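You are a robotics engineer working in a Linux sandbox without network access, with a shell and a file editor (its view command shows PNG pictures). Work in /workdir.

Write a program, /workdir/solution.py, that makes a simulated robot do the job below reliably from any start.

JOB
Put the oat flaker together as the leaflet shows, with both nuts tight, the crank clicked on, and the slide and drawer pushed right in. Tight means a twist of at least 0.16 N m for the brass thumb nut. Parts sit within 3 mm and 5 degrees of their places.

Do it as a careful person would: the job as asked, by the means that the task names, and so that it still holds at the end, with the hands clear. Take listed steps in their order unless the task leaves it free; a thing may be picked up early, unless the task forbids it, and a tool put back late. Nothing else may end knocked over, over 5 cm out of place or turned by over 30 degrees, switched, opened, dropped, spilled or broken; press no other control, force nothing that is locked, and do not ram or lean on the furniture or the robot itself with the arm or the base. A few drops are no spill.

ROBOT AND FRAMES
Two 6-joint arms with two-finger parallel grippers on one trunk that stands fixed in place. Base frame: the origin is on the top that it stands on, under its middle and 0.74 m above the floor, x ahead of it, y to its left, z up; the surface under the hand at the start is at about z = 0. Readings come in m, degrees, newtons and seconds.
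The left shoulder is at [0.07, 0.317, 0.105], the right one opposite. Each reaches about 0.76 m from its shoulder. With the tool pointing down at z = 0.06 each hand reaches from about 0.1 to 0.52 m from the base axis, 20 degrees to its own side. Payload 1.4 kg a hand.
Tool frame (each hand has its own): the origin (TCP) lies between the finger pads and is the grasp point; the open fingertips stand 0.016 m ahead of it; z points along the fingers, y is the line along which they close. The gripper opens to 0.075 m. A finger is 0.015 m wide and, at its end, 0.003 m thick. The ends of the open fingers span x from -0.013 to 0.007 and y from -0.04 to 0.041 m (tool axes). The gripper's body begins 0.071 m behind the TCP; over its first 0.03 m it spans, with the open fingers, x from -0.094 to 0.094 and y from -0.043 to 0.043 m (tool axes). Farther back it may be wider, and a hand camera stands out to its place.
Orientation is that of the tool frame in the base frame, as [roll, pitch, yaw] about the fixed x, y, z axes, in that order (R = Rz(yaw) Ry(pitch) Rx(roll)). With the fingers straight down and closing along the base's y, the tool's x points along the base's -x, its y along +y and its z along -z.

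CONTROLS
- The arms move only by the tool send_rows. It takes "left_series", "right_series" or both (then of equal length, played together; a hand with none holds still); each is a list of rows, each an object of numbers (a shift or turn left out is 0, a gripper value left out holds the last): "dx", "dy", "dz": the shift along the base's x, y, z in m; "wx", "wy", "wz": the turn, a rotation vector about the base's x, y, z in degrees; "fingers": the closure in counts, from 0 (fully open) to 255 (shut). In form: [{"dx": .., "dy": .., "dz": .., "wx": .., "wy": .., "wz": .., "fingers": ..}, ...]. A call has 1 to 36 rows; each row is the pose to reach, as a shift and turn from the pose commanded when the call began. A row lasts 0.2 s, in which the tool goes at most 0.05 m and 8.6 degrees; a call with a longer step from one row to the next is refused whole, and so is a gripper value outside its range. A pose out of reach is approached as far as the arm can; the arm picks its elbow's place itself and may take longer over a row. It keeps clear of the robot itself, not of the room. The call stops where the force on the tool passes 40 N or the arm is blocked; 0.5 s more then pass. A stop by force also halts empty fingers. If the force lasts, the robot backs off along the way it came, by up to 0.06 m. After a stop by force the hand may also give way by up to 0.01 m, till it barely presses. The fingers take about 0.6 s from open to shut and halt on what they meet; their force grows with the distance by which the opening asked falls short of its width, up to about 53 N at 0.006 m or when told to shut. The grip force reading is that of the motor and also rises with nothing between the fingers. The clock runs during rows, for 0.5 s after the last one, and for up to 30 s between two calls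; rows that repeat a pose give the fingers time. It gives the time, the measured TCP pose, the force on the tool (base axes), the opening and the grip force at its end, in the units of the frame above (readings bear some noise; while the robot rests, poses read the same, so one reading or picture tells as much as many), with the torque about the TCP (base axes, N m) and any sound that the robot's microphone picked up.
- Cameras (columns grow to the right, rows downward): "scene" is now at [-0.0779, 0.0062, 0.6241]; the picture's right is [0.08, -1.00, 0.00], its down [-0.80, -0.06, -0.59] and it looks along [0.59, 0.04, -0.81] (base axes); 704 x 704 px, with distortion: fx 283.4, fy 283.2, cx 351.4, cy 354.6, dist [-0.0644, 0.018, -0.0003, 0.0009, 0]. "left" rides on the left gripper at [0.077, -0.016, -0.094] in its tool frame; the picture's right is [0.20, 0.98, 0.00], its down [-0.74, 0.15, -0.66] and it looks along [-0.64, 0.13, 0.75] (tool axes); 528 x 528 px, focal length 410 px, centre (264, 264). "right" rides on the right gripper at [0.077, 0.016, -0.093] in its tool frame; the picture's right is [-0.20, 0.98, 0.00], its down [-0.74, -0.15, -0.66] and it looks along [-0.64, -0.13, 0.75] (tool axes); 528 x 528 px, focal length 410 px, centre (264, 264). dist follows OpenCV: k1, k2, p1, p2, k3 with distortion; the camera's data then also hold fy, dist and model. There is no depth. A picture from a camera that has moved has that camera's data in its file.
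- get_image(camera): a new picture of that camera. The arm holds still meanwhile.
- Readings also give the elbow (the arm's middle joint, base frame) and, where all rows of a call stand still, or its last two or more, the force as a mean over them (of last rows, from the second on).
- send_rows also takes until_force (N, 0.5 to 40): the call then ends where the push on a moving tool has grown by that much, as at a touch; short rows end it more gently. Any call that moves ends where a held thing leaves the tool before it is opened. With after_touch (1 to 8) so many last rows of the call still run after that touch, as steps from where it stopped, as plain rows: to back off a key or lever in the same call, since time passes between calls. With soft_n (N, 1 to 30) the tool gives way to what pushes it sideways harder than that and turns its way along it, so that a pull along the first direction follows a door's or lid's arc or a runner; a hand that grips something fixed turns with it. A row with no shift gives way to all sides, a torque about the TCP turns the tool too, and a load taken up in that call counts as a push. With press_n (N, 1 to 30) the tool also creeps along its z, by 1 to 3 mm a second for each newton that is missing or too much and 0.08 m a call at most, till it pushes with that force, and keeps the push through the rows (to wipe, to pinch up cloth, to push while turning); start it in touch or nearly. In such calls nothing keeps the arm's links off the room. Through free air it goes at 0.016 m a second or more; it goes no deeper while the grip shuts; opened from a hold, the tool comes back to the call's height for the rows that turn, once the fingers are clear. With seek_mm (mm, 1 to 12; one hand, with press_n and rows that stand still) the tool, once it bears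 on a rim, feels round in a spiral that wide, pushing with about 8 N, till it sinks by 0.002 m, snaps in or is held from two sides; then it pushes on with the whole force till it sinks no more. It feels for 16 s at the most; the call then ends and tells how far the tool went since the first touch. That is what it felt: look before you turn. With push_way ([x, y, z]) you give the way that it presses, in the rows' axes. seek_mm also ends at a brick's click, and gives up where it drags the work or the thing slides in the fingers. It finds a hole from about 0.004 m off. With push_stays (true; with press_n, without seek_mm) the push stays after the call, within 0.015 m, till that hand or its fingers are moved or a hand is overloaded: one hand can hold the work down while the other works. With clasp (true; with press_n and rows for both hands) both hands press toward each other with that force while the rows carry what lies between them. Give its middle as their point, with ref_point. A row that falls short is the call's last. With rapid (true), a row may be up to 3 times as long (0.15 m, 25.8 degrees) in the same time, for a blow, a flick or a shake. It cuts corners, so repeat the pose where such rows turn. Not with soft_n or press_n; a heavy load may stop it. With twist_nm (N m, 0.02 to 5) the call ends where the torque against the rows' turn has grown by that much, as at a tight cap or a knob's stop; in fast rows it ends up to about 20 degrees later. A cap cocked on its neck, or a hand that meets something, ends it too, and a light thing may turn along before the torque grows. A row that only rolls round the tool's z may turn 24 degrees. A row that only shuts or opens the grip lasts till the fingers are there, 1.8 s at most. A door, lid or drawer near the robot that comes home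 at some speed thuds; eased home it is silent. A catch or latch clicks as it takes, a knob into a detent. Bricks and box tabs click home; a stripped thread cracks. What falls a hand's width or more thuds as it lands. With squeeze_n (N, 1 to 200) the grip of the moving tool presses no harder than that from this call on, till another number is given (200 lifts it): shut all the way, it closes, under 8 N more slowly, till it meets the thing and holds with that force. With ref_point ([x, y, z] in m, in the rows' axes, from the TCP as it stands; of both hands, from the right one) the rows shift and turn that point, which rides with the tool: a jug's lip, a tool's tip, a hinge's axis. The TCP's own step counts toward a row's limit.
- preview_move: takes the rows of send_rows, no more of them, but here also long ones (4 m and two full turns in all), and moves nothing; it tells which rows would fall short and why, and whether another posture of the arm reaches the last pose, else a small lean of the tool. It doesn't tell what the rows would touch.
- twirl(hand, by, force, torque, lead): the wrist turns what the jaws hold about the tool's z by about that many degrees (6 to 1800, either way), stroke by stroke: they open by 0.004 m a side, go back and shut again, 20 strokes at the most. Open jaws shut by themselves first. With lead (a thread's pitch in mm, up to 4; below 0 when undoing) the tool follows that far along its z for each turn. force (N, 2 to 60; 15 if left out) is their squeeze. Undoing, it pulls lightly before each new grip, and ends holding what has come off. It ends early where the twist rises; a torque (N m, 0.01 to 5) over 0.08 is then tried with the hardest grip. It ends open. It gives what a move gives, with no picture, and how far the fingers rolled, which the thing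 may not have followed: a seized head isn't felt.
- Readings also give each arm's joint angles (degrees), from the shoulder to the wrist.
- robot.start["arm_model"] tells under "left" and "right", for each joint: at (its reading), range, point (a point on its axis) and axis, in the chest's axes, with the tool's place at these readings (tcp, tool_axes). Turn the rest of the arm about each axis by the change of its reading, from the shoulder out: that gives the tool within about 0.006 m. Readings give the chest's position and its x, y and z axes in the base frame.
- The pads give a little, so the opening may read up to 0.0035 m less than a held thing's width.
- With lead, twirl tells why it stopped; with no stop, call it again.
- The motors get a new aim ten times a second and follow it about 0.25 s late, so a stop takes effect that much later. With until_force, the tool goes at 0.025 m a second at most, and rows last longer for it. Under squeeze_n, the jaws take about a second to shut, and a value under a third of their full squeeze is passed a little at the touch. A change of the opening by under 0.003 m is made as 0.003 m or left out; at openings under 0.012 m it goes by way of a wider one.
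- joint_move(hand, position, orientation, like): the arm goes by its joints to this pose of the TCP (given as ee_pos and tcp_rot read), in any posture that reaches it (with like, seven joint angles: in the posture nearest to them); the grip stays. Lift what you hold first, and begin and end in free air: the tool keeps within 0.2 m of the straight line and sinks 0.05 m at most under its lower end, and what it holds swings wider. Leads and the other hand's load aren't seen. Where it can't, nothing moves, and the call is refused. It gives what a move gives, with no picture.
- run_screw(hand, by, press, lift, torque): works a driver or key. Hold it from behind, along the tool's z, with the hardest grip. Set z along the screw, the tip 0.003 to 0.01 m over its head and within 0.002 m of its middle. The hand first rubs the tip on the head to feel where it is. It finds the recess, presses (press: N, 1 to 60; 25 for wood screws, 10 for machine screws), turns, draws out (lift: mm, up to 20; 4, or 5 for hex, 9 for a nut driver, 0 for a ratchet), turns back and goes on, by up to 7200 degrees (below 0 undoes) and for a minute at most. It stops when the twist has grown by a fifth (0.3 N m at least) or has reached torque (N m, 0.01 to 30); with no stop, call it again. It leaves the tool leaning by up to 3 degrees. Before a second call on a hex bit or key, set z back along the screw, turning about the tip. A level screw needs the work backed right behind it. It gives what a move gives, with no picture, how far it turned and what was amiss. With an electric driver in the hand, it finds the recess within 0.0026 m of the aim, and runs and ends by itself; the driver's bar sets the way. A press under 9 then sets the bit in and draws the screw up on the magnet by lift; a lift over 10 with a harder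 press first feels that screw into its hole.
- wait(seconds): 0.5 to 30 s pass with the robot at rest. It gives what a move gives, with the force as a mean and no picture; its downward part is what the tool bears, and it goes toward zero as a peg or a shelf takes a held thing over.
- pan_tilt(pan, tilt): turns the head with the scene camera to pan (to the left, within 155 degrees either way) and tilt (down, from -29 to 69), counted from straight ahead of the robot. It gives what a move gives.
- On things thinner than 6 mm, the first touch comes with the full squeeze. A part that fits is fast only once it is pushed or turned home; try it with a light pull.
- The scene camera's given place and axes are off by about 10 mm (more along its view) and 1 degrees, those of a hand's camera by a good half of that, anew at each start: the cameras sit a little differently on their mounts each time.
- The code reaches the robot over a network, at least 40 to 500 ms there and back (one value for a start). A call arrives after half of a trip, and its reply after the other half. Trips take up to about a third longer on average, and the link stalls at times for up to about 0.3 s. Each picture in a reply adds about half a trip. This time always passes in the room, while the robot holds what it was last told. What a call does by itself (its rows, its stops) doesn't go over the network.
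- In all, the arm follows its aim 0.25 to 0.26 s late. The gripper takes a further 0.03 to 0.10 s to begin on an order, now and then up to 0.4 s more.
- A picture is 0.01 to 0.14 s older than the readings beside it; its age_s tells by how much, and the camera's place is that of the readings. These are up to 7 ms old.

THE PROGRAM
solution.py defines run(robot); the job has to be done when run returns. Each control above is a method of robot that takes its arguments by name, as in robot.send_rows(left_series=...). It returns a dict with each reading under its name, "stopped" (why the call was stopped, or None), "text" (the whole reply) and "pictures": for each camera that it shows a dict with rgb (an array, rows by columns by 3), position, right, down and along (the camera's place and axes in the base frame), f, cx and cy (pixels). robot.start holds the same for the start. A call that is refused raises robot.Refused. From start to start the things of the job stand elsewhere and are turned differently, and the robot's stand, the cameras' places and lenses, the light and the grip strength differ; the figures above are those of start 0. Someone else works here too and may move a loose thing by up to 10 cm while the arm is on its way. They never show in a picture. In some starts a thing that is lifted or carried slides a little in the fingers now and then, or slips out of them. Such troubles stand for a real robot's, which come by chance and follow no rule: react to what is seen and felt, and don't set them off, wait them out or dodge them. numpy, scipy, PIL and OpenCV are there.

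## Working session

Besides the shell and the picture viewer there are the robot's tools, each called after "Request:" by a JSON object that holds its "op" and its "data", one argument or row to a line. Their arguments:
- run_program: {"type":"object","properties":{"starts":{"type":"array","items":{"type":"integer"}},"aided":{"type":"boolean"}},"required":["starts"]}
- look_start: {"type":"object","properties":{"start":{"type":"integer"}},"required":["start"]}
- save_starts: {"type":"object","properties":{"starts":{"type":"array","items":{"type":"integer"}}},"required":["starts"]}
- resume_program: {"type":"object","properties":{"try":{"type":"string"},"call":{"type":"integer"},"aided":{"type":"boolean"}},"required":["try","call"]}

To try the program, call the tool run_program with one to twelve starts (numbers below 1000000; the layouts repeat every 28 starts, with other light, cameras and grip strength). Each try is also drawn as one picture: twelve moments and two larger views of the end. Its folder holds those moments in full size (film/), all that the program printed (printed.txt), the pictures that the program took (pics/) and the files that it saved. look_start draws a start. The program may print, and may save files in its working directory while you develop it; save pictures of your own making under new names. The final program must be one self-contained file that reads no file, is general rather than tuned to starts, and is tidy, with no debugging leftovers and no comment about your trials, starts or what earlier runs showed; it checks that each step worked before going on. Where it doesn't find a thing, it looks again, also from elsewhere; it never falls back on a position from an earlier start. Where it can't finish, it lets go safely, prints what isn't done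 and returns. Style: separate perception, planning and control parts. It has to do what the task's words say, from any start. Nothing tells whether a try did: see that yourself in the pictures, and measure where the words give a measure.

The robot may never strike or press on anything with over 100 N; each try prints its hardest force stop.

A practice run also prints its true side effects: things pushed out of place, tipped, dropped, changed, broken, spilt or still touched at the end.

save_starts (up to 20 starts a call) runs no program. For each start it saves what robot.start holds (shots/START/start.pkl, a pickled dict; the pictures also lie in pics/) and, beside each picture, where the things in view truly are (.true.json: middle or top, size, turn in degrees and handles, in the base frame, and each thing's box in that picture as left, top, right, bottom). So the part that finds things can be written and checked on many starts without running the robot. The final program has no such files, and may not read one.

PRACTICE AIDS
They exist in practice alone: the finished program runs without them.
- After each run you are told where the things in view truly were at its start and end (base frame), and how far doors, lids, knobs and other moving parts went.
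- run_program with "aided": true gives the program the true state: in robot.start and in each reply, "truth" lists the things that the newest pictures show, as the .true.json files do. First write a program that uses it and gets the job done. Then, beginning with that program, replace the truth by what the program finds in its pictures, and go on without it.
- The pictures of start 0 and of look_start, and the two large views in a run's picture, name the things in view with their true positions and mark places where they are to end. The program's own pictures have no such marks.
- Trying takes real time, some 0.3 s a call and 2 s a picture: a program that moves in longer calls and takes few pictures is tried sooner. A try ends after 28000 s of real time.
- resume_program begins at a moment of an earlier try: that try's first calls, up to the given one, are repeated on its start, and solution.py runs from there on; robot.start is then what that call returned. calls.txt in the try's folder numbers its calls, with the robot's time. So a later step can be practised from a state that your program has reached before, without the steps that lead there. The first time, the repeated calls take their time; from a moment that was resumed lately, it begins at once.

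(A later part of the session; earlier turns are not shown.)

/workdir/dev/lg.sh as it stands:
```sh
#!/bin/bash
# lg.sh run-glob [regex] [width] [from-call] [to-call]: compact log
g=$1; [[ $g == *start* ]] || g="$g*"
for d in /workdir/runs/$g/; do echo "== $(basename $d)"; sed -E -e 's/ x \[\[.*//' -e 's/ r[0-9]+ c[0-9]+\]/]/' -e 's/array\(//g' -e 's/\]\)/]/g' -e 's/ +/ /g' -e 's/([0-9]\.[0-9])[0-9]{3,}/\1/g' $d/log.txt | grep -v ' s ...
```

```bash
cd /workdir && cat src/j_skills.py src/k_handling.py
```

```text
# =====================================================================================
# Control: travelling and looking
# =====================================================================================


ASIDE, BEHIND = (85, -5, 85, 60, 90, 0), (135, 20, 60, 80, 90, 0)


class Motion:
    """Takes the arms through free air."""

    def __init__(self, robot):
        self.robot = robot
        self.left, self.right = self.arms = Arm(robot, "left"), Arm(robot, "right")
        self.world = World(self.arms)
        self.margin, self.watcher, self.random = 0.04, None, np.random.default_rng(0)

    @staticmethod
    def must(stopped):
        if stopped:
            raise Trouble("an arm was stopped: " + stopped)

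    def carried_spheres(self, arm, opening=None):
        spheres, load = arm.spheres(opening), self.world.load(arm)
        spheres = spheres[(spheres[:, 3] > 0.0055) | (spheres[:, 2] > 0.012) | (np.abs(spheres[:, 2]) < 0.003)]
        if load is None:
            return spheres
        return np.vstack([spheres, np.c_[apply(load.grip, load.shape.spheres[:, :3]), load.shape.spheres[:, 3]]])

    def path(self, arm, joints, opening, caution):
        """Rows of joints that lead to the given ones with the fingers so far apart, or None."""
        space, spheres = Space(self.world, arm, caution=caution), self.carried_spheres(arm, opening)
        for margin in self.margin * np.array([1, 0.5, 0.25]):
            rows = PathPlanner(space, spheres, arm.aim, joints, margin, self.random).path()
            if rows is not None:
                return paced(arm.kin, rows, space.gaps(rows, spheres)[1].min(1))
        return None

    def travel_joints(self, arm, goals, opening=None):
        """Goes to the first of some rows of joints, provided that the arm can go on through the others.

        The fingers go to the opening before or after that, as there is room.
        """
        space, ends = Space(self.world, arm), np.array([arm.aim, goals[0]])
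        early, late = (space.room(ends, arm.spheres(each)) for each in (opening, None))
        underway = opening if min(early[0] - 0.004, early[1], 0.012) >= min(*late, 0.012) else None
        for caution in (0, 0.012, 0.025):
            rows = self.path(arm, goals[0], underway, caution)
            if rows is None:
                log("no path", arm.side, caution)  #D
                break
            if arm.allows(np.vstack([rows, goals]), [underway] * len(rows) + [opening] * len(goals)):
                arm.trail = np.vstack([arm.aim, rows])
                arm.spread(underway)
                self.must(arm.play(rows))
                arm.spread(opening)
                return arm.anchor()
        arm.refused += [(T, np.inf) for T in arm.kin.chain(goals)[0]]
        raise Barred("the %s arm has no way there" % arm.side)

    def travel(self, arm, T, opening=None, beyond=()):
        """Takes a hand to a pose; the other arm makes room, unless one of the two is to watch the other."""
        if self.watcher is None:
            self.park(self.world.other(arm))
        if norm(difference(arm.goal, T) * [1, 1, 1, 0.003, 0.003, 0.003]) > 0.12:
            arm.correction = np.zeros(6)
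        self.travel_joints(arm, arm.joints_for([T, *beyond]), opening)

    def park(self, arm, postures=(ASIDE, BEHIND)):
        """Folds an arm away into the first of the postures, unless it is in one of them."""
        postures = [np.array(posture, float) * [1 if arm is self.left else -1, 1, 1, 1, 1, 1] for posture in postures]
        if all(np.abs(arm.aim - joints).max() > 3 for joints in postures):
            arm.correction = np.zeros(6)
            try:
                self.travel_joints(arm, postures[:1])
            except Barred:
                self.retrace(arm)
                self.travel_joints(arm, postures[:1])

    def retrace(self, arm):
        """Takes an arm that is hemmed in back the way that it came, as far as that is still free."""
        trail = arm.trail[np.argmin(np.linalg.norm(arm.trail - arm.aim, axis=1))::-1]
        rows = np.vstack([np.linspace(arm.aim, trail[0], 4), trail[1:]])
        gaps = Space(self.world, arm).gaps(rows, self.carried_spheres(arm))[1].min(1)
        free = np.argmin(np.r_[gaps > min(0.0, gaps[0] - 0.003), False])
        log("retrace", arm.side, len(rows), free, gaps * 1e3)  #D
        self.must(arm.play(rows[:free]))

    def rise(self):
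        """Draws both hands up and back from where they begin, before anything is known of the table."""
        for arm in self.arms:
            arm.play(np.linspace(arm.aim, np.r_[arm.aim[0], ASIDE[1:]], 12)[1:], Arm.FULL_OPENING)
            self.park(arm, [BEHIND])

    def nearer_arms(self, point):
        return sorted(self.arms, key=lambda arm: norm(arm.kin.mount[:3, 3] - point))


class Looking(Motion):
    """Brings the cameras to bear on things."""

    def __init__(self, robot):
        super().__init__(robot)
        self.cameras = Cameras(robot, self.world)

    def look(self, arm, target, distance, elevation, azimuth=None, skip=()):
        """A picture of the target by a hand's camera, or None if that hand has no view of it."""
        opening = None if self.world.load(arm) else Arm.FULL_OPENING
        views = (viewpoints(self.world, arm, target, distance * farther, elevation, azimuth, self.margin, skip)
                 for farther in (1.0, 1.5))
        for T in next(filter(None, views), []):
            try:
                self.travel(arm, T, opening)
            except Trouble:
                continue
            return self.cameras.of_hand(arm)
        return None

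    def overview(self, pan=0):
        for arm in self.arms:
            self.park(arm, [BEHIND])
        return self.cameras.of_head(pan)

    def take_stock(self, pan):
        """Finds out anew what stands where; gives the picture that shows the most of it."""
        picture = self.overview(pan)
        self.world.forget()
        Stocktaking(self.world, picture).find_all()
        for side in BOTH:
            if any(map(self.world.missing, SET_OUT)):
                Stocktaking(self.world, self.overview(pan + 25 * side)).find_all()
        self.world.things.append(obstacle(shift(self.world.table[1, 0]), (40, 100), (-900, 900), (0, 900)))
        return picture

    def survey(self):
        """Finds the frame, learns from it how the arms and the cameras differ from their readings, and takes stock."""
        self.rise()
        for pan in (0, 12, -12):
            self.world.frame = None
            picture = self.take_stock(pan)
            self.world.frame = next(iter(self.world.named("frame")), None)
            if self.world.frame and self.calibrate():
                self.cameras.align_head(picture)
                return self.take_stock(pan)
        raise Trouble("the frame cannot be made out")

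    def calibrate(self):
        """Looks at the frame from several sides with each hand, to learn where the hands truly are; tells if it could."""
        calibration, frame = Calibration(self.world), self.world.frame
        for arm, side in zip(self.arms, BOTH):
            self.margin, mounted = 0.045, 0.0
            for distance, elevation, azimuth in ((0.26, 35, 45), (0.2, 25, 80), (0.2, 55, 120), (0.2, 15, 15),
                                                 (0.3, 55, 70), (0.17, 25, 45), (0.2, 50, 0)):
                picture = self.look(arm, apply(frame.place, [0, 0, 0.09]), distance, elevation, -side * azimuth, [frame])
                if picture is None:
                    continue
                if mounted < 0.85:
                    mounted, arm.camera = max((mounted, arm.camera), camera_on_hand(arm, picture), key=lambda p: p[0])
                    picture = self.cameras.of_hand(arm)
                spreads = np.array([0.008] * 3 + [2.5] * 3)
                support, T = find_anyhow(picture, FRAME, inverse(picture.pose) @ frame.place, spreads, 90)
                if support > 0.55:
                    calibration.add(arm, T)
                    self.margin = 0.035
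            if len(calibration.sightings[arm]) < 3:
                return False
        self.margin = 0.02
        return True

    def locate(self, thing, reach=0.03, most=180):
        """Looks at a loose thing from nearby, and fixes its pose and those of its neighbours."""
        for arm in self.nearer_arms(thing.middle):
            picture = self.look(arm, thing.middle, 0.14 + 1.5 * thing.shape.radius, 50, skip=[thing])
            found = picture and find_on_table(self.world, picture, thing, reach + 0.015 * thing.tumbled, most)
            if found: show(found, "locate " + thing.kind.name)  #D
            if found and found.support[thing] > (0.42 if thing.kind.name in STANDS else 0.5) and found.count[thing] > 60:
                found.accept()
                thing.tumbled = False
                self.refresh_near(picture, thing)
                if thing.kind.name != "hopper" or thing.askew or self.find_slot(thing, picture):
                    return
        self.world.lose(thing)
        raise Trouble("the %s is not where it lay" % thing.kind.name)

    def find_slot(self, hopper, picture):
        """Settles at which end the hopper has its slot; but for that it looks the same both ways round."""
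        views = [(arm, end) for arm in self.nearer_arms(hopper.middle) for end in BOTH]
        views.sort(key=lambda view: view[1] * hopper.place[:3, 0] @ unit(hopper.middle - view[0].kin.mount[:3, 3]))
        while True:
            for end in BOTH * (picture is not None):
                darkness = slot_darkness(self.world, picture, hopper, end)
                log("slot", end, darkness)  #D
                if darkness is not None and not 0.1 < darkness < 0.25:
                    if (darkness > 0.1) == (end > 0):
                        hopper.place = hopper.place @ turn(Z, 180)
                    return True
            if not views:
                return False
            arm, end = views.pop(0)
            slot = apply(hopper.place, [0.048 * end, 0, 0.022])
            picture = self.look(arm, slot, 0.2, 30, yaw_of(hopper.place) + 90 * (1 + end))
            if picture is not None:
                find_again(self.world, picture, hopper).accept()

    def refresh_near(self, picture, thing):
        for other in self.world.things:
            if self.world.is_loose(other) and 0 < norm(other.middle - thing.middle) < other.shape.radius + 0.15:
                found = Adjustment(self.world, [picture], {other: ON_TABLE}, reaches=(24, 10, 5, 3, 2, 2))
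                if found.support[other] > 0.55 and found.count[other] > 40 and norm(found.moved(other)) < 0.025:
                    other.place = found.poses[other]

    def search(self, kind, last_seen=None):
        """Looks for a missing thing: where it was last seen, from the head, and behind what stands tall."""
        count = len(self.world.named(kind.name))

        def found_in(picture):
            if picture is not None:
                least = 0.9 if kind.shape.radius < 0.04 else 0.8
                Stocktaking(self.world, picture).find([kind], kind.name not in STANDS, least)
            return len(self.world.named(kind.name)) > count

        def found_near(spot):
            return any(found_in(self.look(arm, spot * [1, 1, 0] + 0.02 * Z, 0.28, 65)) for arm in self.nearer_arms(spot))

        picture = self.overview()
        if found_in(picture) or last_seen is not None and found_near(last_seen):
            return True
        tall = [thing for thing in self.world.things if thing.kind.name in KINDS and 0.04 < thing.top < 0.26]
        tops = [thing.middle * [1, 1, 0] + Z * thing.top for thing in sorted(tall, key=lambda each: -each.top)]
        return any(found_near(picture.on_table(picture.project(apply(inverse(picture.pose), top)))) for top in tops)

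    def sight(self, thing, *anchors):
        """Fixes where a held thing is in the hand, and where the hand is against the anchors."""
        pictures = [self.cameras.of_hand(arm) for arm in (thing.holder, self.watcher) if arm]
        seen = find_in_hand(self.world, pictures, thing, anchors)
        show(seen, "sight")  #D
        return seen.support[thing]

    def look_at_seat(self, arm, seat, point, farther=1.0):
        """A picture of a point at a seat, from the side of the flaker that the arm is on; or None."""
        distance, elevation, azimuth = seat.view or (0.17, 35, 55)
        azimuth = yaw_of(self.world.frame.place) + (azimuth if arm is self.right else -azimuth)
        near = [thing for thing in self.world.things if thing.distance(point[None])[0] < 0.025]
        picture = self.look(arm, point, farther * distance, elevation, azimuth, near)
        if picture is not None:
            align(self.world, picture, seat.base)
        return picture

    def watch(self, thing, seat):
        """Has the free hand look on as a held part goes into its seat, from where it is not in the way."""
        arm, self.watcher = thing.holder, self.world.other(thing.holder)
        tools = [place @ inverse(thing.grip) for place in (*map(seat.at, seat.entry), seat.place)]
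        rows = arm.joints_for(tools + [seat.backed_off(tools[-1])])
        for farther in (1.0, 1.3, 1.6):
            if self.look_at_seat(self.watcher, seat, seat.mouth - 0.005 * seat.inward, farther) and arm.allows(rows):
                return
        self.watcher = None
        self.park(self.world.other(arm))

    def examine(self, thing, seat, arms=(), out=0.0):
        """Whether a part sits well, as seen by these arms from where they are or else from the side; None if unseen."""
        def views():
            if arms:
                yield [self.cameras.of_hand(arm) for arm in arms]
            self.watcher = None
            for arm in self.nearer_arms(thing.middle):
                yield list(filter(None, [self.look_at_seat(arm, seat, thing.middle)]))

        sits = None
        for pictures in filter(None, views()):
            found = find_in_seat(self.world, pictures, thing, seat)
            show(found, "inspect")  #D
            if found.support[thing] > 0.5 and found.count[thing] > 25 and found.support[seat.base] > 0.3:
                found.accept()
                log("error", thing.kind.name, difference(seat.home, thing.place) * U)  #D
                sits = seat.holds(thing, out)
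                if sits:
                    break
        return sits

    def inspect(self, thing, seat, arms=(), out=0.0):
        """Tells whether a part sits well; one that is not to be seen at its seat is struck off."""
        sits = self.examine(thing, seat, arms, out)
        if sits is None:
            self.world.lose(thing)
            raise Trouble("the %s is not in its place" % thing.kind.name)
        return sits

    def steady(self, arm, *anchors):
        """Fixes where an empty hand is against the anchors."""
        align(self.world, self.cameras.of_hand(arm), *anchors)
# =====================================================================================
# Control: picking up, putting down and putting in
# =====================================================================================


class Handling(Looking):
    """What the two arms can do with one part at a time."""

    def approach(self, thing, plan):
        """Plans till a hand may hover over a thing for the first of the moves; gives those moves, or None."""
        for _ in range(15):
            moves = plan()
            if moves is None:
                break
            arm, grasp, stop = moves[0][:3]
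            log("moves", thing.kind.name, thing.middle * 1e3, [(m.arm.side, m.grasp, (m.target.place @ thing.kind.grasps[m.grasp])[:3, 2], m.target.place[:2, 3] * 1e3) for m in moves])  #D
            tool = thing.pose @ thing.kind.grasps[grasp]
            try:
                self.travel(arm, stop.backed_off(tool), thing.kind.widths[grasp] + 2 * stop.gap, [tool])
            except Barred:
                continue
            return moves
        return None

    def pick(self, thing, move):
        """Takes up the thing on the table that a hand hovers over, by a last look unless it is hidden from there."""
        found = find_again(self.world, self.cameras.of_hand(move.arm), thing)
        show(found, "before grasp")  #D
        if found.count[thing] > 20:
            if found.support[thing] < 0.4:
                move.arm.refused.append((thing.pose @ thing.kind.grasps[move.grasp], 1.0))
                raise Trouble("the %s is no longer where it lay" % thing.kind.name)
            found.accept()
        self.take(thing, move, move.source.way)

    def retake(self, thing, seat):
        """Takes a part out of its seat again."""
        moves = self.approach(thing, lambda: plan_retaking(self.world, thing, seat))
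        if moves is None:
            raise Trouble("no hand can get at the %s" % thing.kind.name)
        self.steady(moves[0].arm, seat.base, thing)
        self.take(thing, moves[0], (seat.out(thing.pose) - seat.out(seat.route[0])) * seat.inward)

    def take(self, thing, move, away):
        arm, kind = move.arm, thing.kind
        grasp, width = kind.grasps[move.grasp], kind.widths[move.grasp]
        if arm.settle(thing.pose @ grasp) or norm(difference(arm.pose, thing.pose @ grasp)[:3]) > 0.006:
            arm.refused.append((thing.pose @ grasp, 4.0))
            arm.line(move.source.backed_off(thing.pose @ grasp))
            raise Trouble("the hand cannot get at the %s" % kind.name)
        arm.fingers(0, squeeze_n=50)
        miss = difference(np.eye(4), inverse(arm.pose) @ thing.pose @ grasp)
        log("closed", arm.opening * 1e3, width * 1e3, miss * U, arm.force)  #D
        if not -0.004 < arm.opening - width < 0.003:
            arm.refused.append((thing.pose @ grasp, 2.0))
            self.withdraw(arm, move.source)
            raise Trouble("the fingers missed the %s" % kind.name)
        thing.holder, thing.grasp, thing.width, arm.snapped = arm, move.grasp, arm.opening, False
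        thing.grip = thing.grasped = displaced(np.eye(4), miss * [1, 0, 1, 0, 1, 0]) @ inverse(grasp)
        arm.weight, arm.centre = WEIGHTS[kind.name], apply(thing.grip, thing.shape.middle)
        self.lead(thing, between(thing.pose, pose(away) @ thing.pose, 0.012))
        self.sight(thing)

    def withdraw(self, arm, stop):
        arm.weight = 0.0
        arm.fingers(arm.opening + 2 * stop.gap + 0.001)
        arm.line(stop.backed_off(arm.goal))

    def let_go(self, thing, stop):
        arm, thing.place, thing.holder = thing.holder, thing.pose, None
        self.withdraw(arm, stop)

    def carry(self, thing, stop):
        """Takes a held thing to where the route to a stop begins."""
        tools = [place @ inverse(thing.grip) for place in (*stop.route, stop.place)]
        self.travel(thing.holder, tools[0], beyond=tools[1:])

    def put_down(self, thing, stop):
        arm = thing.holder
        self.carry(thing, stop)
        arm.line(lifted(stop.place, -0.002) @ inverse(thing.grip), step=0.01)
        self.let_go(thing, stop)
        thing.place = stop.place
        thing.tumbled = all(stop.place[2, :3] @ lying[2, :3] < 0.99 for lying in thing.kind.lying)

    def fetch(self, thing, seats):
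        """Takes a loose thing in a grasp that suits one of the seats; gives that seat.

        A hopper is stood up first, since only then can its front be told from its back.
        """
        for _ in range(7):
            self.locate(thing)
            targets = [] if thing.kind.name == "hopper" and thing.askew else seats
            moves = self.approach(thing, lambda: plan_moves(self.world, thing, targets))
            if moves is None:
                if not any(self.remove(other, thing.middle) for other in blockers(self.world, thing, targets)):
                    self.shove(thing)
                continue
            self.pick(thing, moves[0])
            if moves[0].target in seats:
                return moves[0].target
            self.put_down(thing, moves[0].target)
        raise Trouble("the %s does not come to lie as needed" % thing.kind.name)

    def remove(self, thing, point):
        """Moves a loose thing well away from a point; tells whether that could be done."""
        self.locate(thing)
        moves = self.approach(thing, lambda: plan_removal(self.world, thing, point))
        if moves:
            self.pick(thing, moves[0])
            self.put_down(thing, moves[0].target)
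        return bool(moves)

    def shove(self, thing):
        """Pushes a thing that no hand can take along the table, with shut fingertips."""
        for start, stroke in [] if thing.kind.name in STOOD else shoves(self.world, thing):
            for arm, tool in pushing_poses(self.world, thing, start, stroke, 0.035 * Z, 125):
                try:
                    self.travel(arm, lifted(tool, 0.035), 0.0, [tool, pose(stroke) @ tool])
                except Barred:
                    continue
                log("shove", thing.kind.name, thing.middle * 1e3, stroke * 1e3, arm.side, tool[:3, 2])  #D
                self.steady(arm, thing)
                stopped = arm.settle(tool) or arm.line(pose(stroke) @ tool, 0.006)
                arm.line(pose(0.035 * Z - 0.008 * unit(stroke)) @ arm.goal)
                thing.place, thing.tumbled = pose(stroke - 0.01 * unit(stroke)) @ thing.place, True
                return self.must(stopped)
        raise Trouble("no hand can take the %s" % thing.kind.name)

    def lead(self, thing, places, seat=None, pushes=0.0):
        """Leads a held thing through poses, pushing it into the seat with so many newtons."""
        arm, tools = thing.holder, [place @ inverse(thing.grip) for place in places]
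        if seat is None:
            return self.must(arm.through(tools))
        arm.count_from_here()
        point = apply(thing.grip @ inverse(seat.home), seat.edge)
        return self.must(arm.through(tools, forces=np.outer(pushes, seat.inward), point=point))

    def hover(self, thing, seat, misses):
        """Brings a held part over the mouth of its seat and gives the poses that lead in from there.

        They make up for a part of what the arm has missed by, and stray the more the more tries have failed.
        """
        stray = np.cross(seat.inward, self.random.normal(0, min(len(misses), 6) * 0.0003, 3))
        places = [pose(stray) @ seat.at(row) for row in seat.entry]
        thing.holder.settle(places[0] @ inverse(thing.grip))
        self.sight(thing, seat.base)
        miss = np.clip(difference(places[0], thing.pose)[:3], -0.004, 0.004)
        misses.append(miss - seat.inward * (miss @ seat.inward))
        log("hover", difference(places[0], thing.pose) * U, stray * 1e3)  #D
        return [pose(-0.5 * np.mean(misses, 0)) @ place for place in places[1:]]

    def enter(self, thing, seat):
        """Gets a held part started in its seat, trying again where it stays on the rim."""
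        misses = []
        self.carry(thing, seat)
        for attempt in range(8):
            if attempt == (0 if seat.view else 2):
                self.watch(thing, seat)
            if attempt == 0:
                self.sight(thing, seat.base)
            places = self.hover(thing, seat, misses)
            if not has_room(self.world, thing, seat):
                raise Trouble("the %s has slid too far in the hand" % thing.kind.name)
            self.lead(thing, places + places[-1:], seat, np.r_[np.zeros(len(places) - 2), 0.5, 1, 1] * seat.push)
            log("entered", attempt, "short %.1f" % (seat.behind(thing) * 1e3), difference(seat.route[-1], thing.pose) * U, thing.holder.force)  #D
            if seat.lag <= seat.behind(thing) < 1.8 * seat.lag:
                self.lead(thing, seat.rocked(places[-1], 2) + places[-1:], seat, seat.push)
                log("rocked", "short %.1f" % (seat.behind(thing) * 1e3))  #D
            if seat.behind(thing) < seat.lag:
                return
            clear = pose(-0.006 * seat.inward) @ thing.pose
            self.lead(thing, [clear] + between(clear, seat.route[0], 0.004, 4))
        raise Trouble("the %s does not go in" % thing.kind.name)

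    def sink(self, thing, seat):
        """Takes a part that has entered its seat as far as the hand goes along, rocking it where it sticks."""
        goal = seat.out(seat.place)
        self.lead(thing, between(seat.gliding(seat.out(thing.pose)), seat.gliding(goal - 0.002), 0.005))
        for rocking in (1.5, 3, 3, 4, 4, 4):
            log("sunk", rocking, "short %.1f" % ((seat.out(thing.pose) - goal) * 1e3), difference(seat.place, thing.pose) * U, thing.holder.force)  #D
            if seat.out(thing.pose) < 1.1 * goal + 0.0012:
                break
            deeper, deepest = (seat.gliding(max(goal - 0.002, seat.out(thing.pose) - more)) for more in (0.008, 0.013))
            self.lead(thing, seat.rocked(deeper, rocking) + between(deeper, deepest, 0.005))
        reached = seat.out(thing.pose)
        self.lead(thing, [seat.out_by(reached)])
        if reached > 1.2 * goal + 0.005:
            raise Trouble("the %s sticks" % thing.kind.name)

    def draw_out(self, thing, seat):
        """Takes a held part back to where it is clear of its seat."""
        length = seat.out(seat.route[0]) - seat.out(thing.pose)
        if length > 0 and seat.distance(thing) < seat.depth + 0.03:
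            self.lead(thing, between(thing.pose, pose(-length * seat.inward) @ thing.pose, 0.008))

    def still_held(self):
        """After a failed step, strikes off what has slipped out of a hand; gives what has not, or None."""
        self.watcher = None
        for thing in filter(None, map(self.world.load, self.arms)):
            if not thing.dropped:
                return thing
            thing.holder.weight, thing.place, thing.holder = 0.0, thing.pose, None
            self.world.lose(thing)
        return None

    def find_lost(self):
        while self.world.lost:
            thing = self.world.lost.pop()
            self.search(thing.kind, thing.middle)

    def set_aside(self, thing):
        """Puts a held thing down on the table; a guard, which would not stand there, goes back into its block."""
        if thing.kind.name == "guard":
            stops = [seat for block in self.world.named("guard block") for seat in block_seats(block)
                     if not self.world.taken(apply(seat.home, thing.shape.middle), thing)]
        else:
            stops = table_halts(self.world, thing, thing.kind.lying)
        for stop in stops_in_reach(self.world, thing, stops)[:8]:
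            try:
                return self.put_down(thing, stop) if stop.mouth is None else self.put_back(thing, stop)
            except Barred:
                continue
        raise Trouble("there is no room to put the %s down" % thing.kind.name)

    def put_back(self, thing, seat):
        self.enter(thing, seat)
        self.sink(thing, seat)
        self.let_go(thing, seat)
        thing.place, self.watcher = seat.home, None

    def loose_parts(self, name):
        """The loose parts of a kind, the nearest to the frame first."""
        stand = KINDS.get(STOOD.get(name))
        if stand and not self.world.named(STANDS[stand.name][0][0]) and (self.world.named(stand.name) or self.search(stand)):
            self.locate(self.world.named(stand.name)[0], 0.08, 60)
            self.world.unpack(self.world.named(stand.name)[0])
        if not self.world.loose(name) and not self.search(KINDS[name]):
            raise Trouble("no %s is to be found" % name)
        return sorted(self.world.loose(name), key=lambda thing: norm(thing.middle - self.world.frame.middle))
```

```bash
cd /workdir && N=80 dev/lg.sh 067_start122 '.' 190 295 412
```

```text
== 067_start122
[297 527s] fit inspect long roller 0.65/51 frame 0.74/304
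[297 527s] error long roller [ 0.49 -0.06 0.86 -0.4 0.01 -0.25]
[297 527s] CHECKPOINT long roller
[302 535s] fit locate full guard block full guard block 0.69/271
[305 537s] fit locate guard guard 0.80/194
[305 537s] moves guard [346.13 234.87 35. ] [('left', 19, [-0. , -0.34, -0.94], [403.3, -2.3])]
[309 548s] fit before grasp guard 0.75/134
[311 551s] closed 3.0 3.8 [-0.92 -0.45 0.03 -0.13 -0.07 -0.16] [0.2 0.5 1.6]
[313 553s] fit sight guard 0.72/88
[316 556s] fit sight guard 0.86/87 frame 0.83/352
[318 558s] fit sight guard 0.83/87 frame 0.80/338
[318 558s] hover [-4.84 1.01 -1.96 1.6 -0.61 -3.56] [ 0. -0. 0.]
[318 558s] has_room guard 3.1 4.7
[319 562s] entered 0 short 16.0 [ 4.33 -2.11 15.24 -1.28 -3.06 -2.76] [-3.6 1.9 2.3]
[322 566s] fit sight guard 0.83/87 frame 0.79/330
[322 566s] hover [-3.37 1.91 -2.15 1.79 -0.72 -3.21] [ 0.25 0.31 -0. ]
[322 566s] has_room guard 3.3 4.7
[323 570s] entered 1 short 14.9 [ 2.02 0.57 14.58 -0.65 -2.66 -2.58] [-1. 1.2 3.3]
[332 580s] fit sight guard 0.81/199 frame 0.81/833
[332 580s] hover [-2.9 3.41 -3.11 1.92 -0.65 -3.12] [-1.13 0.62 -0. ]
[332 580s] has_room guard 3.2 4.8
[333 585s] entered 2 short 14.9 [ 0.27 0.45 14.63 -0.55 -2.75 -2.7 ] [-3. 2.2 1.2]
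[337 588s] fit sight guard 0.79/204 frame 0.80/831
[337 588s] hover [-3.67 0.84 -2.81 1.61 -0.37 -3.33] [ 0.51 -0.4 0. ]
[337 588s] has_room guard 3.3 4.8
[338 593s] entered 3 short 15.8 [ 3.33 -3.7 15.09 -1.2 -3.08 -2.82] [-4.6 2.8 1.2]
[342 597s] fit sight guard 0.79/202 frame 0.80/834
[342 597s] hover [-4.33 1.55 -3.74 1.5 -0.39 -3.16] [ 1.02 0.73 -0. ]
[342 597s] has_room guard 3.3 4.8
[343 602s] entered 4 short 15.8 [ 4.13 -2.4 15.05 -1.22 -3.08 -2.65] [-2.8 2.2 2.8]
[347 605s] fit sight guard 0.79/205 frame 0.82/850
[347 605s] hover [-1.54 3.28 -3.27 1.68 -0.48 -3.14] [-0.07 -1.93 0. ]
[347 605s] has_room guard 3.3 4.8
[348 610s] entered 5 short 15.3 [ 3.98 -2.69 14.92 -0.69 -3.27 -2.92] [-1.8 1.9 1.2]
[352 613s] fit sight guard 0.80/204 frame 0.81/829
[352 613s] hover [-2.5 1.01 -4.03 1.56 -0.49 -3.14] [-0.31 1.31 -0. ]
[352 613s] has_room guard 3.3 4.8
[353 618s] entered 6 short 15.3 [ 2.04 0.88 14.87 -0.73 -2.79 -2.51] [-2.7 2.3 2. ]
[357 622s] fit sight guard 0.81/201 frame 0.81/842
[357 622s] hover [-3.83 1.23 -3.53 1.7 -0.41 -3.46] [-2.41 0.65 -0. ]
[357 622s] has_room guard 3.3 4.8
[358 626s] entered 7 short 14.3 [-4.92 -5.99 12.94 -1.93 -1.5 -3.24] [-3.1 1.8 0.4]
[360 629s] TROUBLE back guard the guard does not go in
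[360 629s] has_room guard 3.3 4.8
[366 636s] fit sight guard 0.85/87 frame 0.82/349
[368 638s] fit sight guard 0.80/87 frame 0.80/329
[368 638s] hover [-2.92 2.05 -1.66 1.85 -0.76 -3.24] [ 0. -0. 0.]
[368 638s] has_room guard 3.2 4.8
[369 643s] entered 0 short 15.7 [ 4.7 -1.92 15.14 -0.98 -3.52 -2.73] [-2. 2.6 2.1]
[372 646s] fit sight guard 0.82/87 frame 0.78/342
[372 646s] hover [-3.14 1.39 -4.51 1.85 -0.42 -3.19] [ 0.46 0.7 -0. ]
[372 646s] has_room guard 3.3 4.7
[373 650s] entered 1 short 16.0 [ 4.23 -2.3 15.36 -1.12 -3.23 -2.69] [-3.3 2.6 2.9]
[381 660s] fit sight guard 0.80/200 frame 0.81/845
[381 660s] hover [-2.65 2.93 -1.89 1.59 -0.57 -3.06] [ 0.34 -0.07 0. ]
[381 660s] has_room guard 3.3 4.8
[382 664s] entered 2 short 15.8 [ 4.11 -2.45 15.22 -0.98 -3.3 -2.8 ] [-2.6 1.9 1.3]
[386 668s] fit sight guard 0.81/201 frame 0.80/827
[386 668s] hover [-3.13 2.56 -4.93 1.82 -0.5 -3.16] [-0.82 0.92 -0. ]
[386 668s] has_room guard 3.2 4.8
[387 673s] entered 3 short 15.1 [ 1.09 0.82 14.77 -0.7 -2.96 -2.62] [-2.7 1.8 1.4]
[391 676s] fit sight guard 0.80/202 frame 0.80/825
[391 676s] hover [-3.52 1.45 -2.89 1.63 -0.49 -3.19] [ 0.37 0.36 -0. ]
[391 676s] has_room guard 3.3 4.8
[392 681s] entered 4 short 15.7 [ 4.51 -2.56 15.18 -1. -3.33 -2.68] [-2.4 1.9 3. ]
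[396 684s] fit sight guard 0.80/204 frame 0.81/846
[396 684s] hover [-2.67 2.69 -1.67 1.37 -0.65 -3.13] [ 1.37 -1.68 0. ]
[396 684s] has_room guard 3.3 4.8
[397 689s] entered 5 short 15.8 [ 4.3 -3.26 15.2 -1.03 -3.01 -2.82] [-2.3 2.1 2.6]
[401 693s] fit sight guard 0.81/202 frame 0.82/845
[401 693s] hover [-4.68 0.67 -1.14 1.45 -0.55 -3.14] [2.63 0.68 0. ]
[401 693s] has_room guard 3.3 4.7
[402 698s] entered 6 short 16.3 [ 5.14 -2.15 15.5 -1.28 -3.01 -2.55] [-3.1 2.2 2.1]
[406 701s] fit sight guard 0.79/205 frame 0.81/840
[406 701s] hover [-2.26 2.52 -2.67 1.61 -0.62 -2.99] [ 1.38 -0.5 0. ]
[406 701s] has_room guard 3.3 4.8
[407 706s] entered 7 short 15.6 [ 4.26 -2.72 15.02 -1.05 -3.25 -2.8 ] [-1.2 2.1 2.6]
[409 709s] TROUBLE back guard the guard does not go in
[409 709s] has_room guard 3.3 4.8
```

```bash
cd /workdir && cat src/h_seats.py src/m_job.py
```

```text
# =====================================================================================
# Planning: the places of the parts in the flaker, and the ways into them
# =====================================================================================

AXLE_HEIGHT, CLAMP_TOP, GUARD_TOP = SLOT_FLOOR + 9.6, CHEEK_TOP + 17, GROOVE_FLOOR + 60
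THREAD_LENGTH, THREAD_PITCH = 6.5, 1.0


class Seat(Stop):
    """The place of a part, given in millimetres in the axes of the base that takes it, and the way into it.

    The part goes in by the depth along inward.  The entry lists shifts, and turns about its leading edge,
    from the pose in which that edge is at the mouth: the first, which is reached from the standoff, hovers
    over it, and the last is well in.  A part that stays behind that by more than the lag has caught on the
    rim.  The hand lets go where the part is still out by so much.  The view gives the distance, elevation
    and azimuth from which a seat is best seen; if there is one, the free hand looks on from there.  A part
    that is seen to be within the slack of its place sits in it.  The glide is a shift and turn that keep the
    part from dragging on its way in.
    """

    def __init__(self, base, origin, alike, inward, depth, edge, entry, out=0, way=(0, 0, 30), gap=3, push=0.0, view=None,
                 slack=2.4, standoff=None, lag=None, glide=(0, 0, 0, 0, 0, 0)):
        self.base, self.axes, self.edge = base, base.place[:3, :3], apply(base.place, np.add(origin, edge) * MM)
        self.inward, self.depth, self.entry = self.axes @ inward, depth * MM, np.array(entry, float)
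        self.home, self.push, self.view = base.place @ pose(np.array(origin) * MM) @ alike, push, view
        self.play, self.slack, self.mouth = max(1.4 * out, 2 * push) * MM, slack * MM, self.edge - self.depth * self.inward
        self.lag = lag * MM if lag else 0.4 * (self.depth - self.out(self.at(self.entry[-1])))
        self.glide = np.r_[self.axes @ glide[:3] * MM, self.axes @ glide[3:]]
        standoff = self.axes @ (-12 * inward if standoff is None else standoff) * MM
        route = [pose(standoff) @ self.at(self.entry[0]), self.at(self.entry[2]), self.at(self.entry[-1])]
        super().__init__(self.out_by(out * MM), self.axes @ way * MM, gap * MM, route, self.mouth)

    def out_by(self, length):
        return pose(-length * self.inward) @ self.home

    def gliding(self, length):
        return displaced(self.out_by(length), self.glide)

    def at(self, row):
        moved = self.mouth + self.axes @ row[:3] * MM
        return pose(moved) @ turn(self.axes @ row[3:], 1.0) @ pose(-self.edge) @ self.home

    def out(self, place):
        """How far the leading edge of a part in this pose still has to go."""
        return (self.edge - apply(place @ inverse(self.home), self.edge)) @ self.inward

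    def behind(self, thing):
        """How far a part stays behind the end of the entry."""
        return self.out(thing.pose) - self.out(self.route[-1])

    def rocked(self, place, angle):
        return [displaced(place, np.r_[0, 0, 0, sign * angle * axis]) for axis in self.axes.T for sign in BOTH]

    def distance(self, thing):
        return norm(thing.middle - apply(self.home, thing.shape.middle))

    def resting(self, _place):
        """The pose at home that is nearest to the given one."""
        return self.home

    def guesses(self, believed):
        """Poses in which a part may have come to rest that was let go in the given one."""
        outs = sorted(np.arange(0, self.depth + 0.002, 0.004), key=lambda out: abs(out - self.out(believed)))
        return [believed] + [self.out_by(out) for out in outs[:8]]

    def holds(self, thing, out=0.0):
        """Whether a part sits as it should, if need be short of home by up to the given length."""
        place = pose(-np.clip(self.out(thing.place), 0, out) * self.inward) @ self.resting(thing.place)
        off = norm(thing.middle - apply(place, thing.shape.middle))
        return off < self.slack + 0.08 * out and norm(difference(place, thing.place)[3:]) < 4 + 150 * out


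class Axle(Seat):
    """The crank's seat, in which it is free to swing."""

    def admits(self, tools):
        """Only a hand that is behind the hub can push hard enough."""
        return (tools[:, :3, 2] @ self.inward > 0.7) & (np.linalg.norm(tools[:, :3, 3] - self.edge, axis=1) < 0.04)

    def swung(self, angle):
        return pose(self.edge) @ pose(rotation=self.axes) @ turn(Y, angle)

    def swing(self, place):
        return np.degrees(np.arctan2(*(self.axes.T @ place[:3, 2])[[0, 2]]))

    def resting(self, place):
        return self.swung(self.swing(place))

    def guesses(self, believed):
        return [self.swung(angle) for angle in sorted(range(-48, 49, 6), key=abs)] + [believed]


def slot_entry(inward, side, tilt, offset, weave):
    """Dips one edge into a slot, sweeps it to the wall on that side, weaves along it and sets the part straight."""
    rows = [(-offset, -4, 0, 1), (-offset, 0, 0, 1), (-offset, 2.6, 0, 1), (-offset / 2, 2.8, 0, 1), (0.5, 3, 0, 1),
            (3.5, 3.2, 0, 1), (4, 3.4, 0.6, 1), (4, 3.6, 1, 1), (4, 3.8, 0, 1), (4, 4, -1, 0.9), (4, 5, 0, 0.7),
            (4, 6.5, 0.4, 0.5), (3, 8.5, -0.3, 0.3), (2, 10.5, 0, 0.15)]
    across = np.cross(side, inward)
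    return [np.r_[side * sweep + inward * into + across * weave * off, across * tilt * part]
            for sweep, into, off, part in rows]


def corner_entry(inward, sides, tilts, offsets, deep, scales):
    """Dips one corner in, sweeps it into the corner of the hole, and takes out the second tilt, then the first.

    The third tilt, about the way in, keeps the far corner off the wall till it has dipped in as well.
    """
    rows = np.array([(0, 0, -4, 1, 1, 1), (0, 0, 0, 1, 1, 1), (0, 0, 2.5, 1, 1, 1), (0, 0, 3, 1, 1, 1),
                     (3, 3, 3.3, 1, 1, 1), (4, 4, 3.6, 1, 0.65, 0.85), (4, 4, 3.8, 1, 0.3, 0.7), (4, 3, 4, 1, -0.1, 0.5),
                     (4, 2, 4.5, 0.8, -0.2, 0), (4, 0, 5.5, 0.6, 0, 0), (3, -1, 7, 0.4, 0, 0), (2, 1, 9, 0.2, 0, 0),
                     (1, 0, 12, 0.05, 0, 0), (0, 0, 15, 0, 0, 0)])
    shifts = np.minimum(rows[:, :3] * scales, [np.inf, np.inf, deep])
    shifts[:3, :2] -= offsets
    axes = np.vstack([np.cross(sides, inward), np.cross(sides[1], sides[0])])
    return np.c_[shifts @ np.vstack([sides, inward]), rows[:, 3:] * tilts @ axes]


def peg_entry(inward, side, tilt, deep):
    """Hooks the low rim of a hole over a peg, draws it against the peg from that side and sets the part straight."""
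    rows = [(1.5, -4, 1), (1.5, -1, 1), (1.5, 1, 1), (1, 2.2, 1), (-1.5, 2.6, 1), (-4, 3, 1), (-5, 3.5, 0.8),
            (-4, 4.5, 0.5), (-2, 0.7 * deep, 0.25), (0, deep, 0)]
    return [np.r_[side * sweep + inward * into, np.cross(side, inward) * tilt * part] for sweep, into, part in rows]


def straight_entry(inward, deep):
    return [np.r_[inward * into, 0, 0, 0] for into in (-4, 0, deep / 3, 2 * deep / 3, deep)]


def thread_entry(inward, deep, angle):
    """Goes straight in, and turns clockwise there."""
    rows = [row + np.r_[0, 0, 0, -angle * inward] for row in straight_entry(inward, deep)]
    return rows + [np.r_[inward * deep, -left * inward] for left in np.linspace(angle, 0, 6)]


def bush_seats(frame, end, side):
    return [Seat(frame, (end * SLOT_X, side * STUD_Y, SLOT_FLOOR), alike, -Z, CHEEK_TOP - SLOT_FLOOR, 8 * end * X,
                 slot_entry(-Z, end * X, 18, 4.5, 5)) for alike in HALF_TURNS]


def roller_seats(frame, end, name):
    return [Seat(frame, (end * SLOT_X, 0, AXLE_HEIGHT), alike, -Z, CHEEK_TOP - AXLE_HEIGHT + 14, (0, 34, -15),
                 slot_entry(-Z, Y, 5, 2.5, 0) + straight_entry(-Z, 24)[-2:], gap=2, slack=5.5)
            for alike in KINDS[name].alike]


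def guard_seats(frame, end):
    return [Seat(frame, (end * GROOVE_X, 0, GROOVE_FLOOR), alike, -Z, CHEEK_TOP - GROOVE_FLOOR, (-1.9, 43.5 * side, 0),
                 corner_entry(-Z, (-X, side * Y), (24, 6, 2.2), (3.3, 1.8), 15, (1, 1, 1.35)), gap=2, slack=4)
            for alike in HALF_TURNS for side in BOTH]


def block_seats(block):
    """The places of the guards in the block that they come in."""
    return [Seat(block, T[:3, 3] / MM, alike, -Z, 12.7, (-1.9 * side, 0, 0), slot_entry(-Z, -side * X, 20, 1.9, 0), gap=2)
            for _, T in STANDS["full guard block"][1:] for alike in HALF_TURNS for side in BOTH]


def clamp_seats(frame, side):
    return [Seat(frame, (0, side * STUD_Y, CHEEK_TOP), alike, -Z, STUD_TOP - CHEEK_TOP, (0, 0, 0), peg_entry(-Z, -X, 12, 9))
            for alike in HALF_TURNS]


def nut_seats(frame, side):
    return [Seat(frame, (0, side * STUD_Y, CLAMP_TOP), alike, -Z, STUD_TOP - CLAMP_TOP, (0, 0, 0),
                 thread_entry(-Z, 7, 30), out=THREAD_LENGTH, gap=4) for alike in KINDS["nut"].alike]


def crank_seats(frame):
    return [Axle(frame, (-SLOT_X, -80, AXLE_HEIGHT), np.eye(4), Y, 12, (0, 0, 0), peg_entry(Y, Z, 10, 9), way=(0, -22, 12),
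                 gap=4, push=2.0, slack=4.5)]


def hopper_seats(frame):
    return [Seat(frame, (0, 0, GUARD_TOP), np.eye(4), -Z, 31, (0, 0, -6), straight_entry(-Z, 33), way=(0, 0, 22), gap=5,
                 view=(0.2, 15, 45), lag=6.5)]


def slide_seats(hopper):
    return [Seat(hopper, (-HOPPER_FRONT, 0, MOUTH[0] + 0.4), np.eye(4), X, 78.2, (78.2, 25.5 * side, 0),
                 corner_entry(X, (-Z, side * Y), (12, 6, 0), (1.5, 1.8), 7, (0.8, 0.6, 1)), out=40, way=(-15, 0, 20),
                 view=(0.17, 20, 50)) for side in BOTH]


def drawer_seats(frame):
    return [Seat(frame, (-CHEEK_END, 0, BASE_TOP + 0.7), np.eye(4), X, 90.2, (90.2, 38.2 * side, 0),
                 np.array(slot_entry(X, side * Y, 8, 4, 0)) * [2, 1, 1, 1, 1, 1] + [0, 0, 3, 0, 0, 0], out=48,
                 way=(0, 0, 23), gap=5, view=(0.2, 25, 45), standoff=(-4, 0, 12), glide=(0, 0, 1.5, 0, -2, 0))
            for side in BOTH]


def lid_seats(hopper):
    return [Seat(hopper, (0, 0, HOPPER_TOP), alike, -Z, 6, (-53.2, 53.2 * side, -6),
                 corner_entry(-Z, (-X, side * Y), (4, 3, 0), (2, 2), 8, (0.5, 0.5, 1)), way=(-15, 0, 15),
                 view=(0.22, 5, 45))
            for alike in KINDS["lid"].alike for side in BOTH]
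# =====================================================================================
# The job
# =====================================================================================


class Step:
    """One part to put in, and how far that has got."""

    def __init__(self, title, name, seats, *details):
        self.title, self.name, self.make_seats, self.details = title, name, seats, details
        self.part = self.seat = None
        self.snapped = self.done = False

    def seats(self, world):
        on_hopper = self.name in ("slide", "lid")
        return self.make_seats(world.named("hopper")[0] if on_hopper else world.frame, *self.details)


def leaflet():
    ends, sides = ((1, "back"), (-1, "front")), ((1, "left"), (-1, "right"))
    steps = [Step("%s %s bush" % (a, b), "bush", bush_seats, end, side) for end, a in ends for side, b in sides]
    steps += [Step(name, name, roller_seats, end, name) for end, name in ((1, "short roller"), (-1, "long roller"))]
    steps += [Step(word + " guard", "guard", guard_seats, end) for end, word in ends]
    steps += [Step(word + " " + name, name, seats, side) for name, seats in (("clamp", clamp_seats), ("nut", nut_seats))
              for side, word in sides]
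    last = {"crank": crank_seats, "hopper": hopper_seats, "slide": slide_seats, "drawer": drawer_seats, "lid": lid_seats}
    return steps + [Step(name, name, seats) for name, seats in last.items()]


class Job(Fastening):
    """Goes through the leaflet."""

    ATTEMPTS = 10
    HANDLES = {"slide": (-15.5, 0, 8), "drawer": (-30.1, 0, 29.8)}

    def __init__(self, robot):
        super().__init__(robot)
        self.steps = leaflet()

    def run(self):
        try:
            self.survey()
            for step in self.steps:
                self.persist(step)
        except Exception as trouble:
            print("Gave up: %s." % trouble)
            print("Not done: %s." % ", ".join(step.title for step in self.steps if not step.done))
            log("GAVE UP", traceback.format_exc())  #D
        else:
            print("The flaker is put together.")
        self.stand_clear()
        log("END")  #D

    def persist(self, step):
        """Whatever goes wrong in a step, tries it again from what is then seen and felt."""
        for attempt in range(self.ATTEMPTS):
            if attempt % 4 == 0:
                self.left.refused, self.right.refused = [], []
            try:
                return self.carry_out(step, attempt)
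            except Exception:
                log("TROUBLE", step.title, sys.exc_info()[1] if isinstance(sys.exc_info()[1], Trouble) else "BUG " + traceback.format_exc())  #D
                if attempt == self.ATTEMPTS - 1:
                    raise

    def carry_out(self, step, attempt):
        """Takes a step on from wherever earlier attempts have left it."""
        seats, held = step.seats(self.world), self.still_held()
        usable = held and held.kind.name == step.name and stops_in_reach(self.world, held, seats)
        if held and (not usable or attempt % 3 == 0 and step.name != "guard"):
            held = self.set_aside(held)
        self.find_lost()
        if held:
            self.put_in(step, held, usable[attempt % len(usable)])
        elif step.part not in self.world.things:
            parts = self.loose_parts(step.name)
            thing = parts[attempt // 3 % len(parts)]
            self.clear_way(thing, seats)
            self.put_in(step, thing, self.fetch(thing, seats))
        elif not self.inspect(step.part, step.seat, out=step.seat.play):
            self.retake(step.part, step.seat)
            self.put_in(step, step.part, step.seat)
        self.make_fast(step)
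        self.watcher, step.done = None, True

    def clear_way(self, thing, seats):
        """Moves the loose parts aside that lie where this one is to go."""
        places = [place for seat in seats for place in (seat.home, seat.route[0])]
        for other in in_the_way(self.world, thing.shape, places, thing):
            if not self.remove(other, places[1][:3, 3]):
                self.shove(other)

    def put_in(self, step, thing, seat):
        """Puts a held part into its seat, lets go and sees that it sits there."""
        arm, step.part, thing.fitted = thing.holder, None, False
        try:
            if step.name == "nut":
                self.start_thread(thing, seat)
            else:
                self.enter(thing, seat)
                self.sink(thing, seat)
            if step.name == "crank":
                self.click_on(thing, seat)
        except Trouble:
            if not thing.dropped:
                self.draw_out(thing, seat)
                raise
            if seat.distance(thing) > seat.depth + 0.005:
                raise
        self.let_go(thing, seat)
        step.part, step.seat, step.snapped, thing.fitted = thing, seat, arm.snapped, True
        if not self.inspect(thing, seat, list(filter(None, (arm, self.watcher))), seat.play):
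            raise Trouble("the %s sits badly" % step.name)
        self.watcher = None

    def make_fast(self, step):
        thing, seat = step.part, step.seat
        if step.name == "nut":
            thing.place = seat.out_by(seat.out(thing.place))
            below = next(each for each in self.steps if each.name == "clamp" and each.details == step.details)
            self.clamp_down(thing, seat, below.part, below.seat)
        elif step.name == "crank" and not step.snapped:
            self.press_on(thing, seat)
        elif step.name in self.HANDLES:
            self.push_home(thing, seat, self.HANDLES[step.name])
        if step.name != "hopper":
            thing.place = seat.resting(thing.place)

    def stand_clear(self):
        """Leaves both hands empty and folded away."""
        def empty_hands():
            held = self.still_held()
            if held:
                self.set_aside(held)

        for action in (empty_hands, lambda: self.park(self.left), lambda: self.park(self.right)):
            try:
                action()
            except Exception as trouble:
                print("Could not stand clear: %s." % trouble)


def run(robot):
    Job(robot).run()
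```

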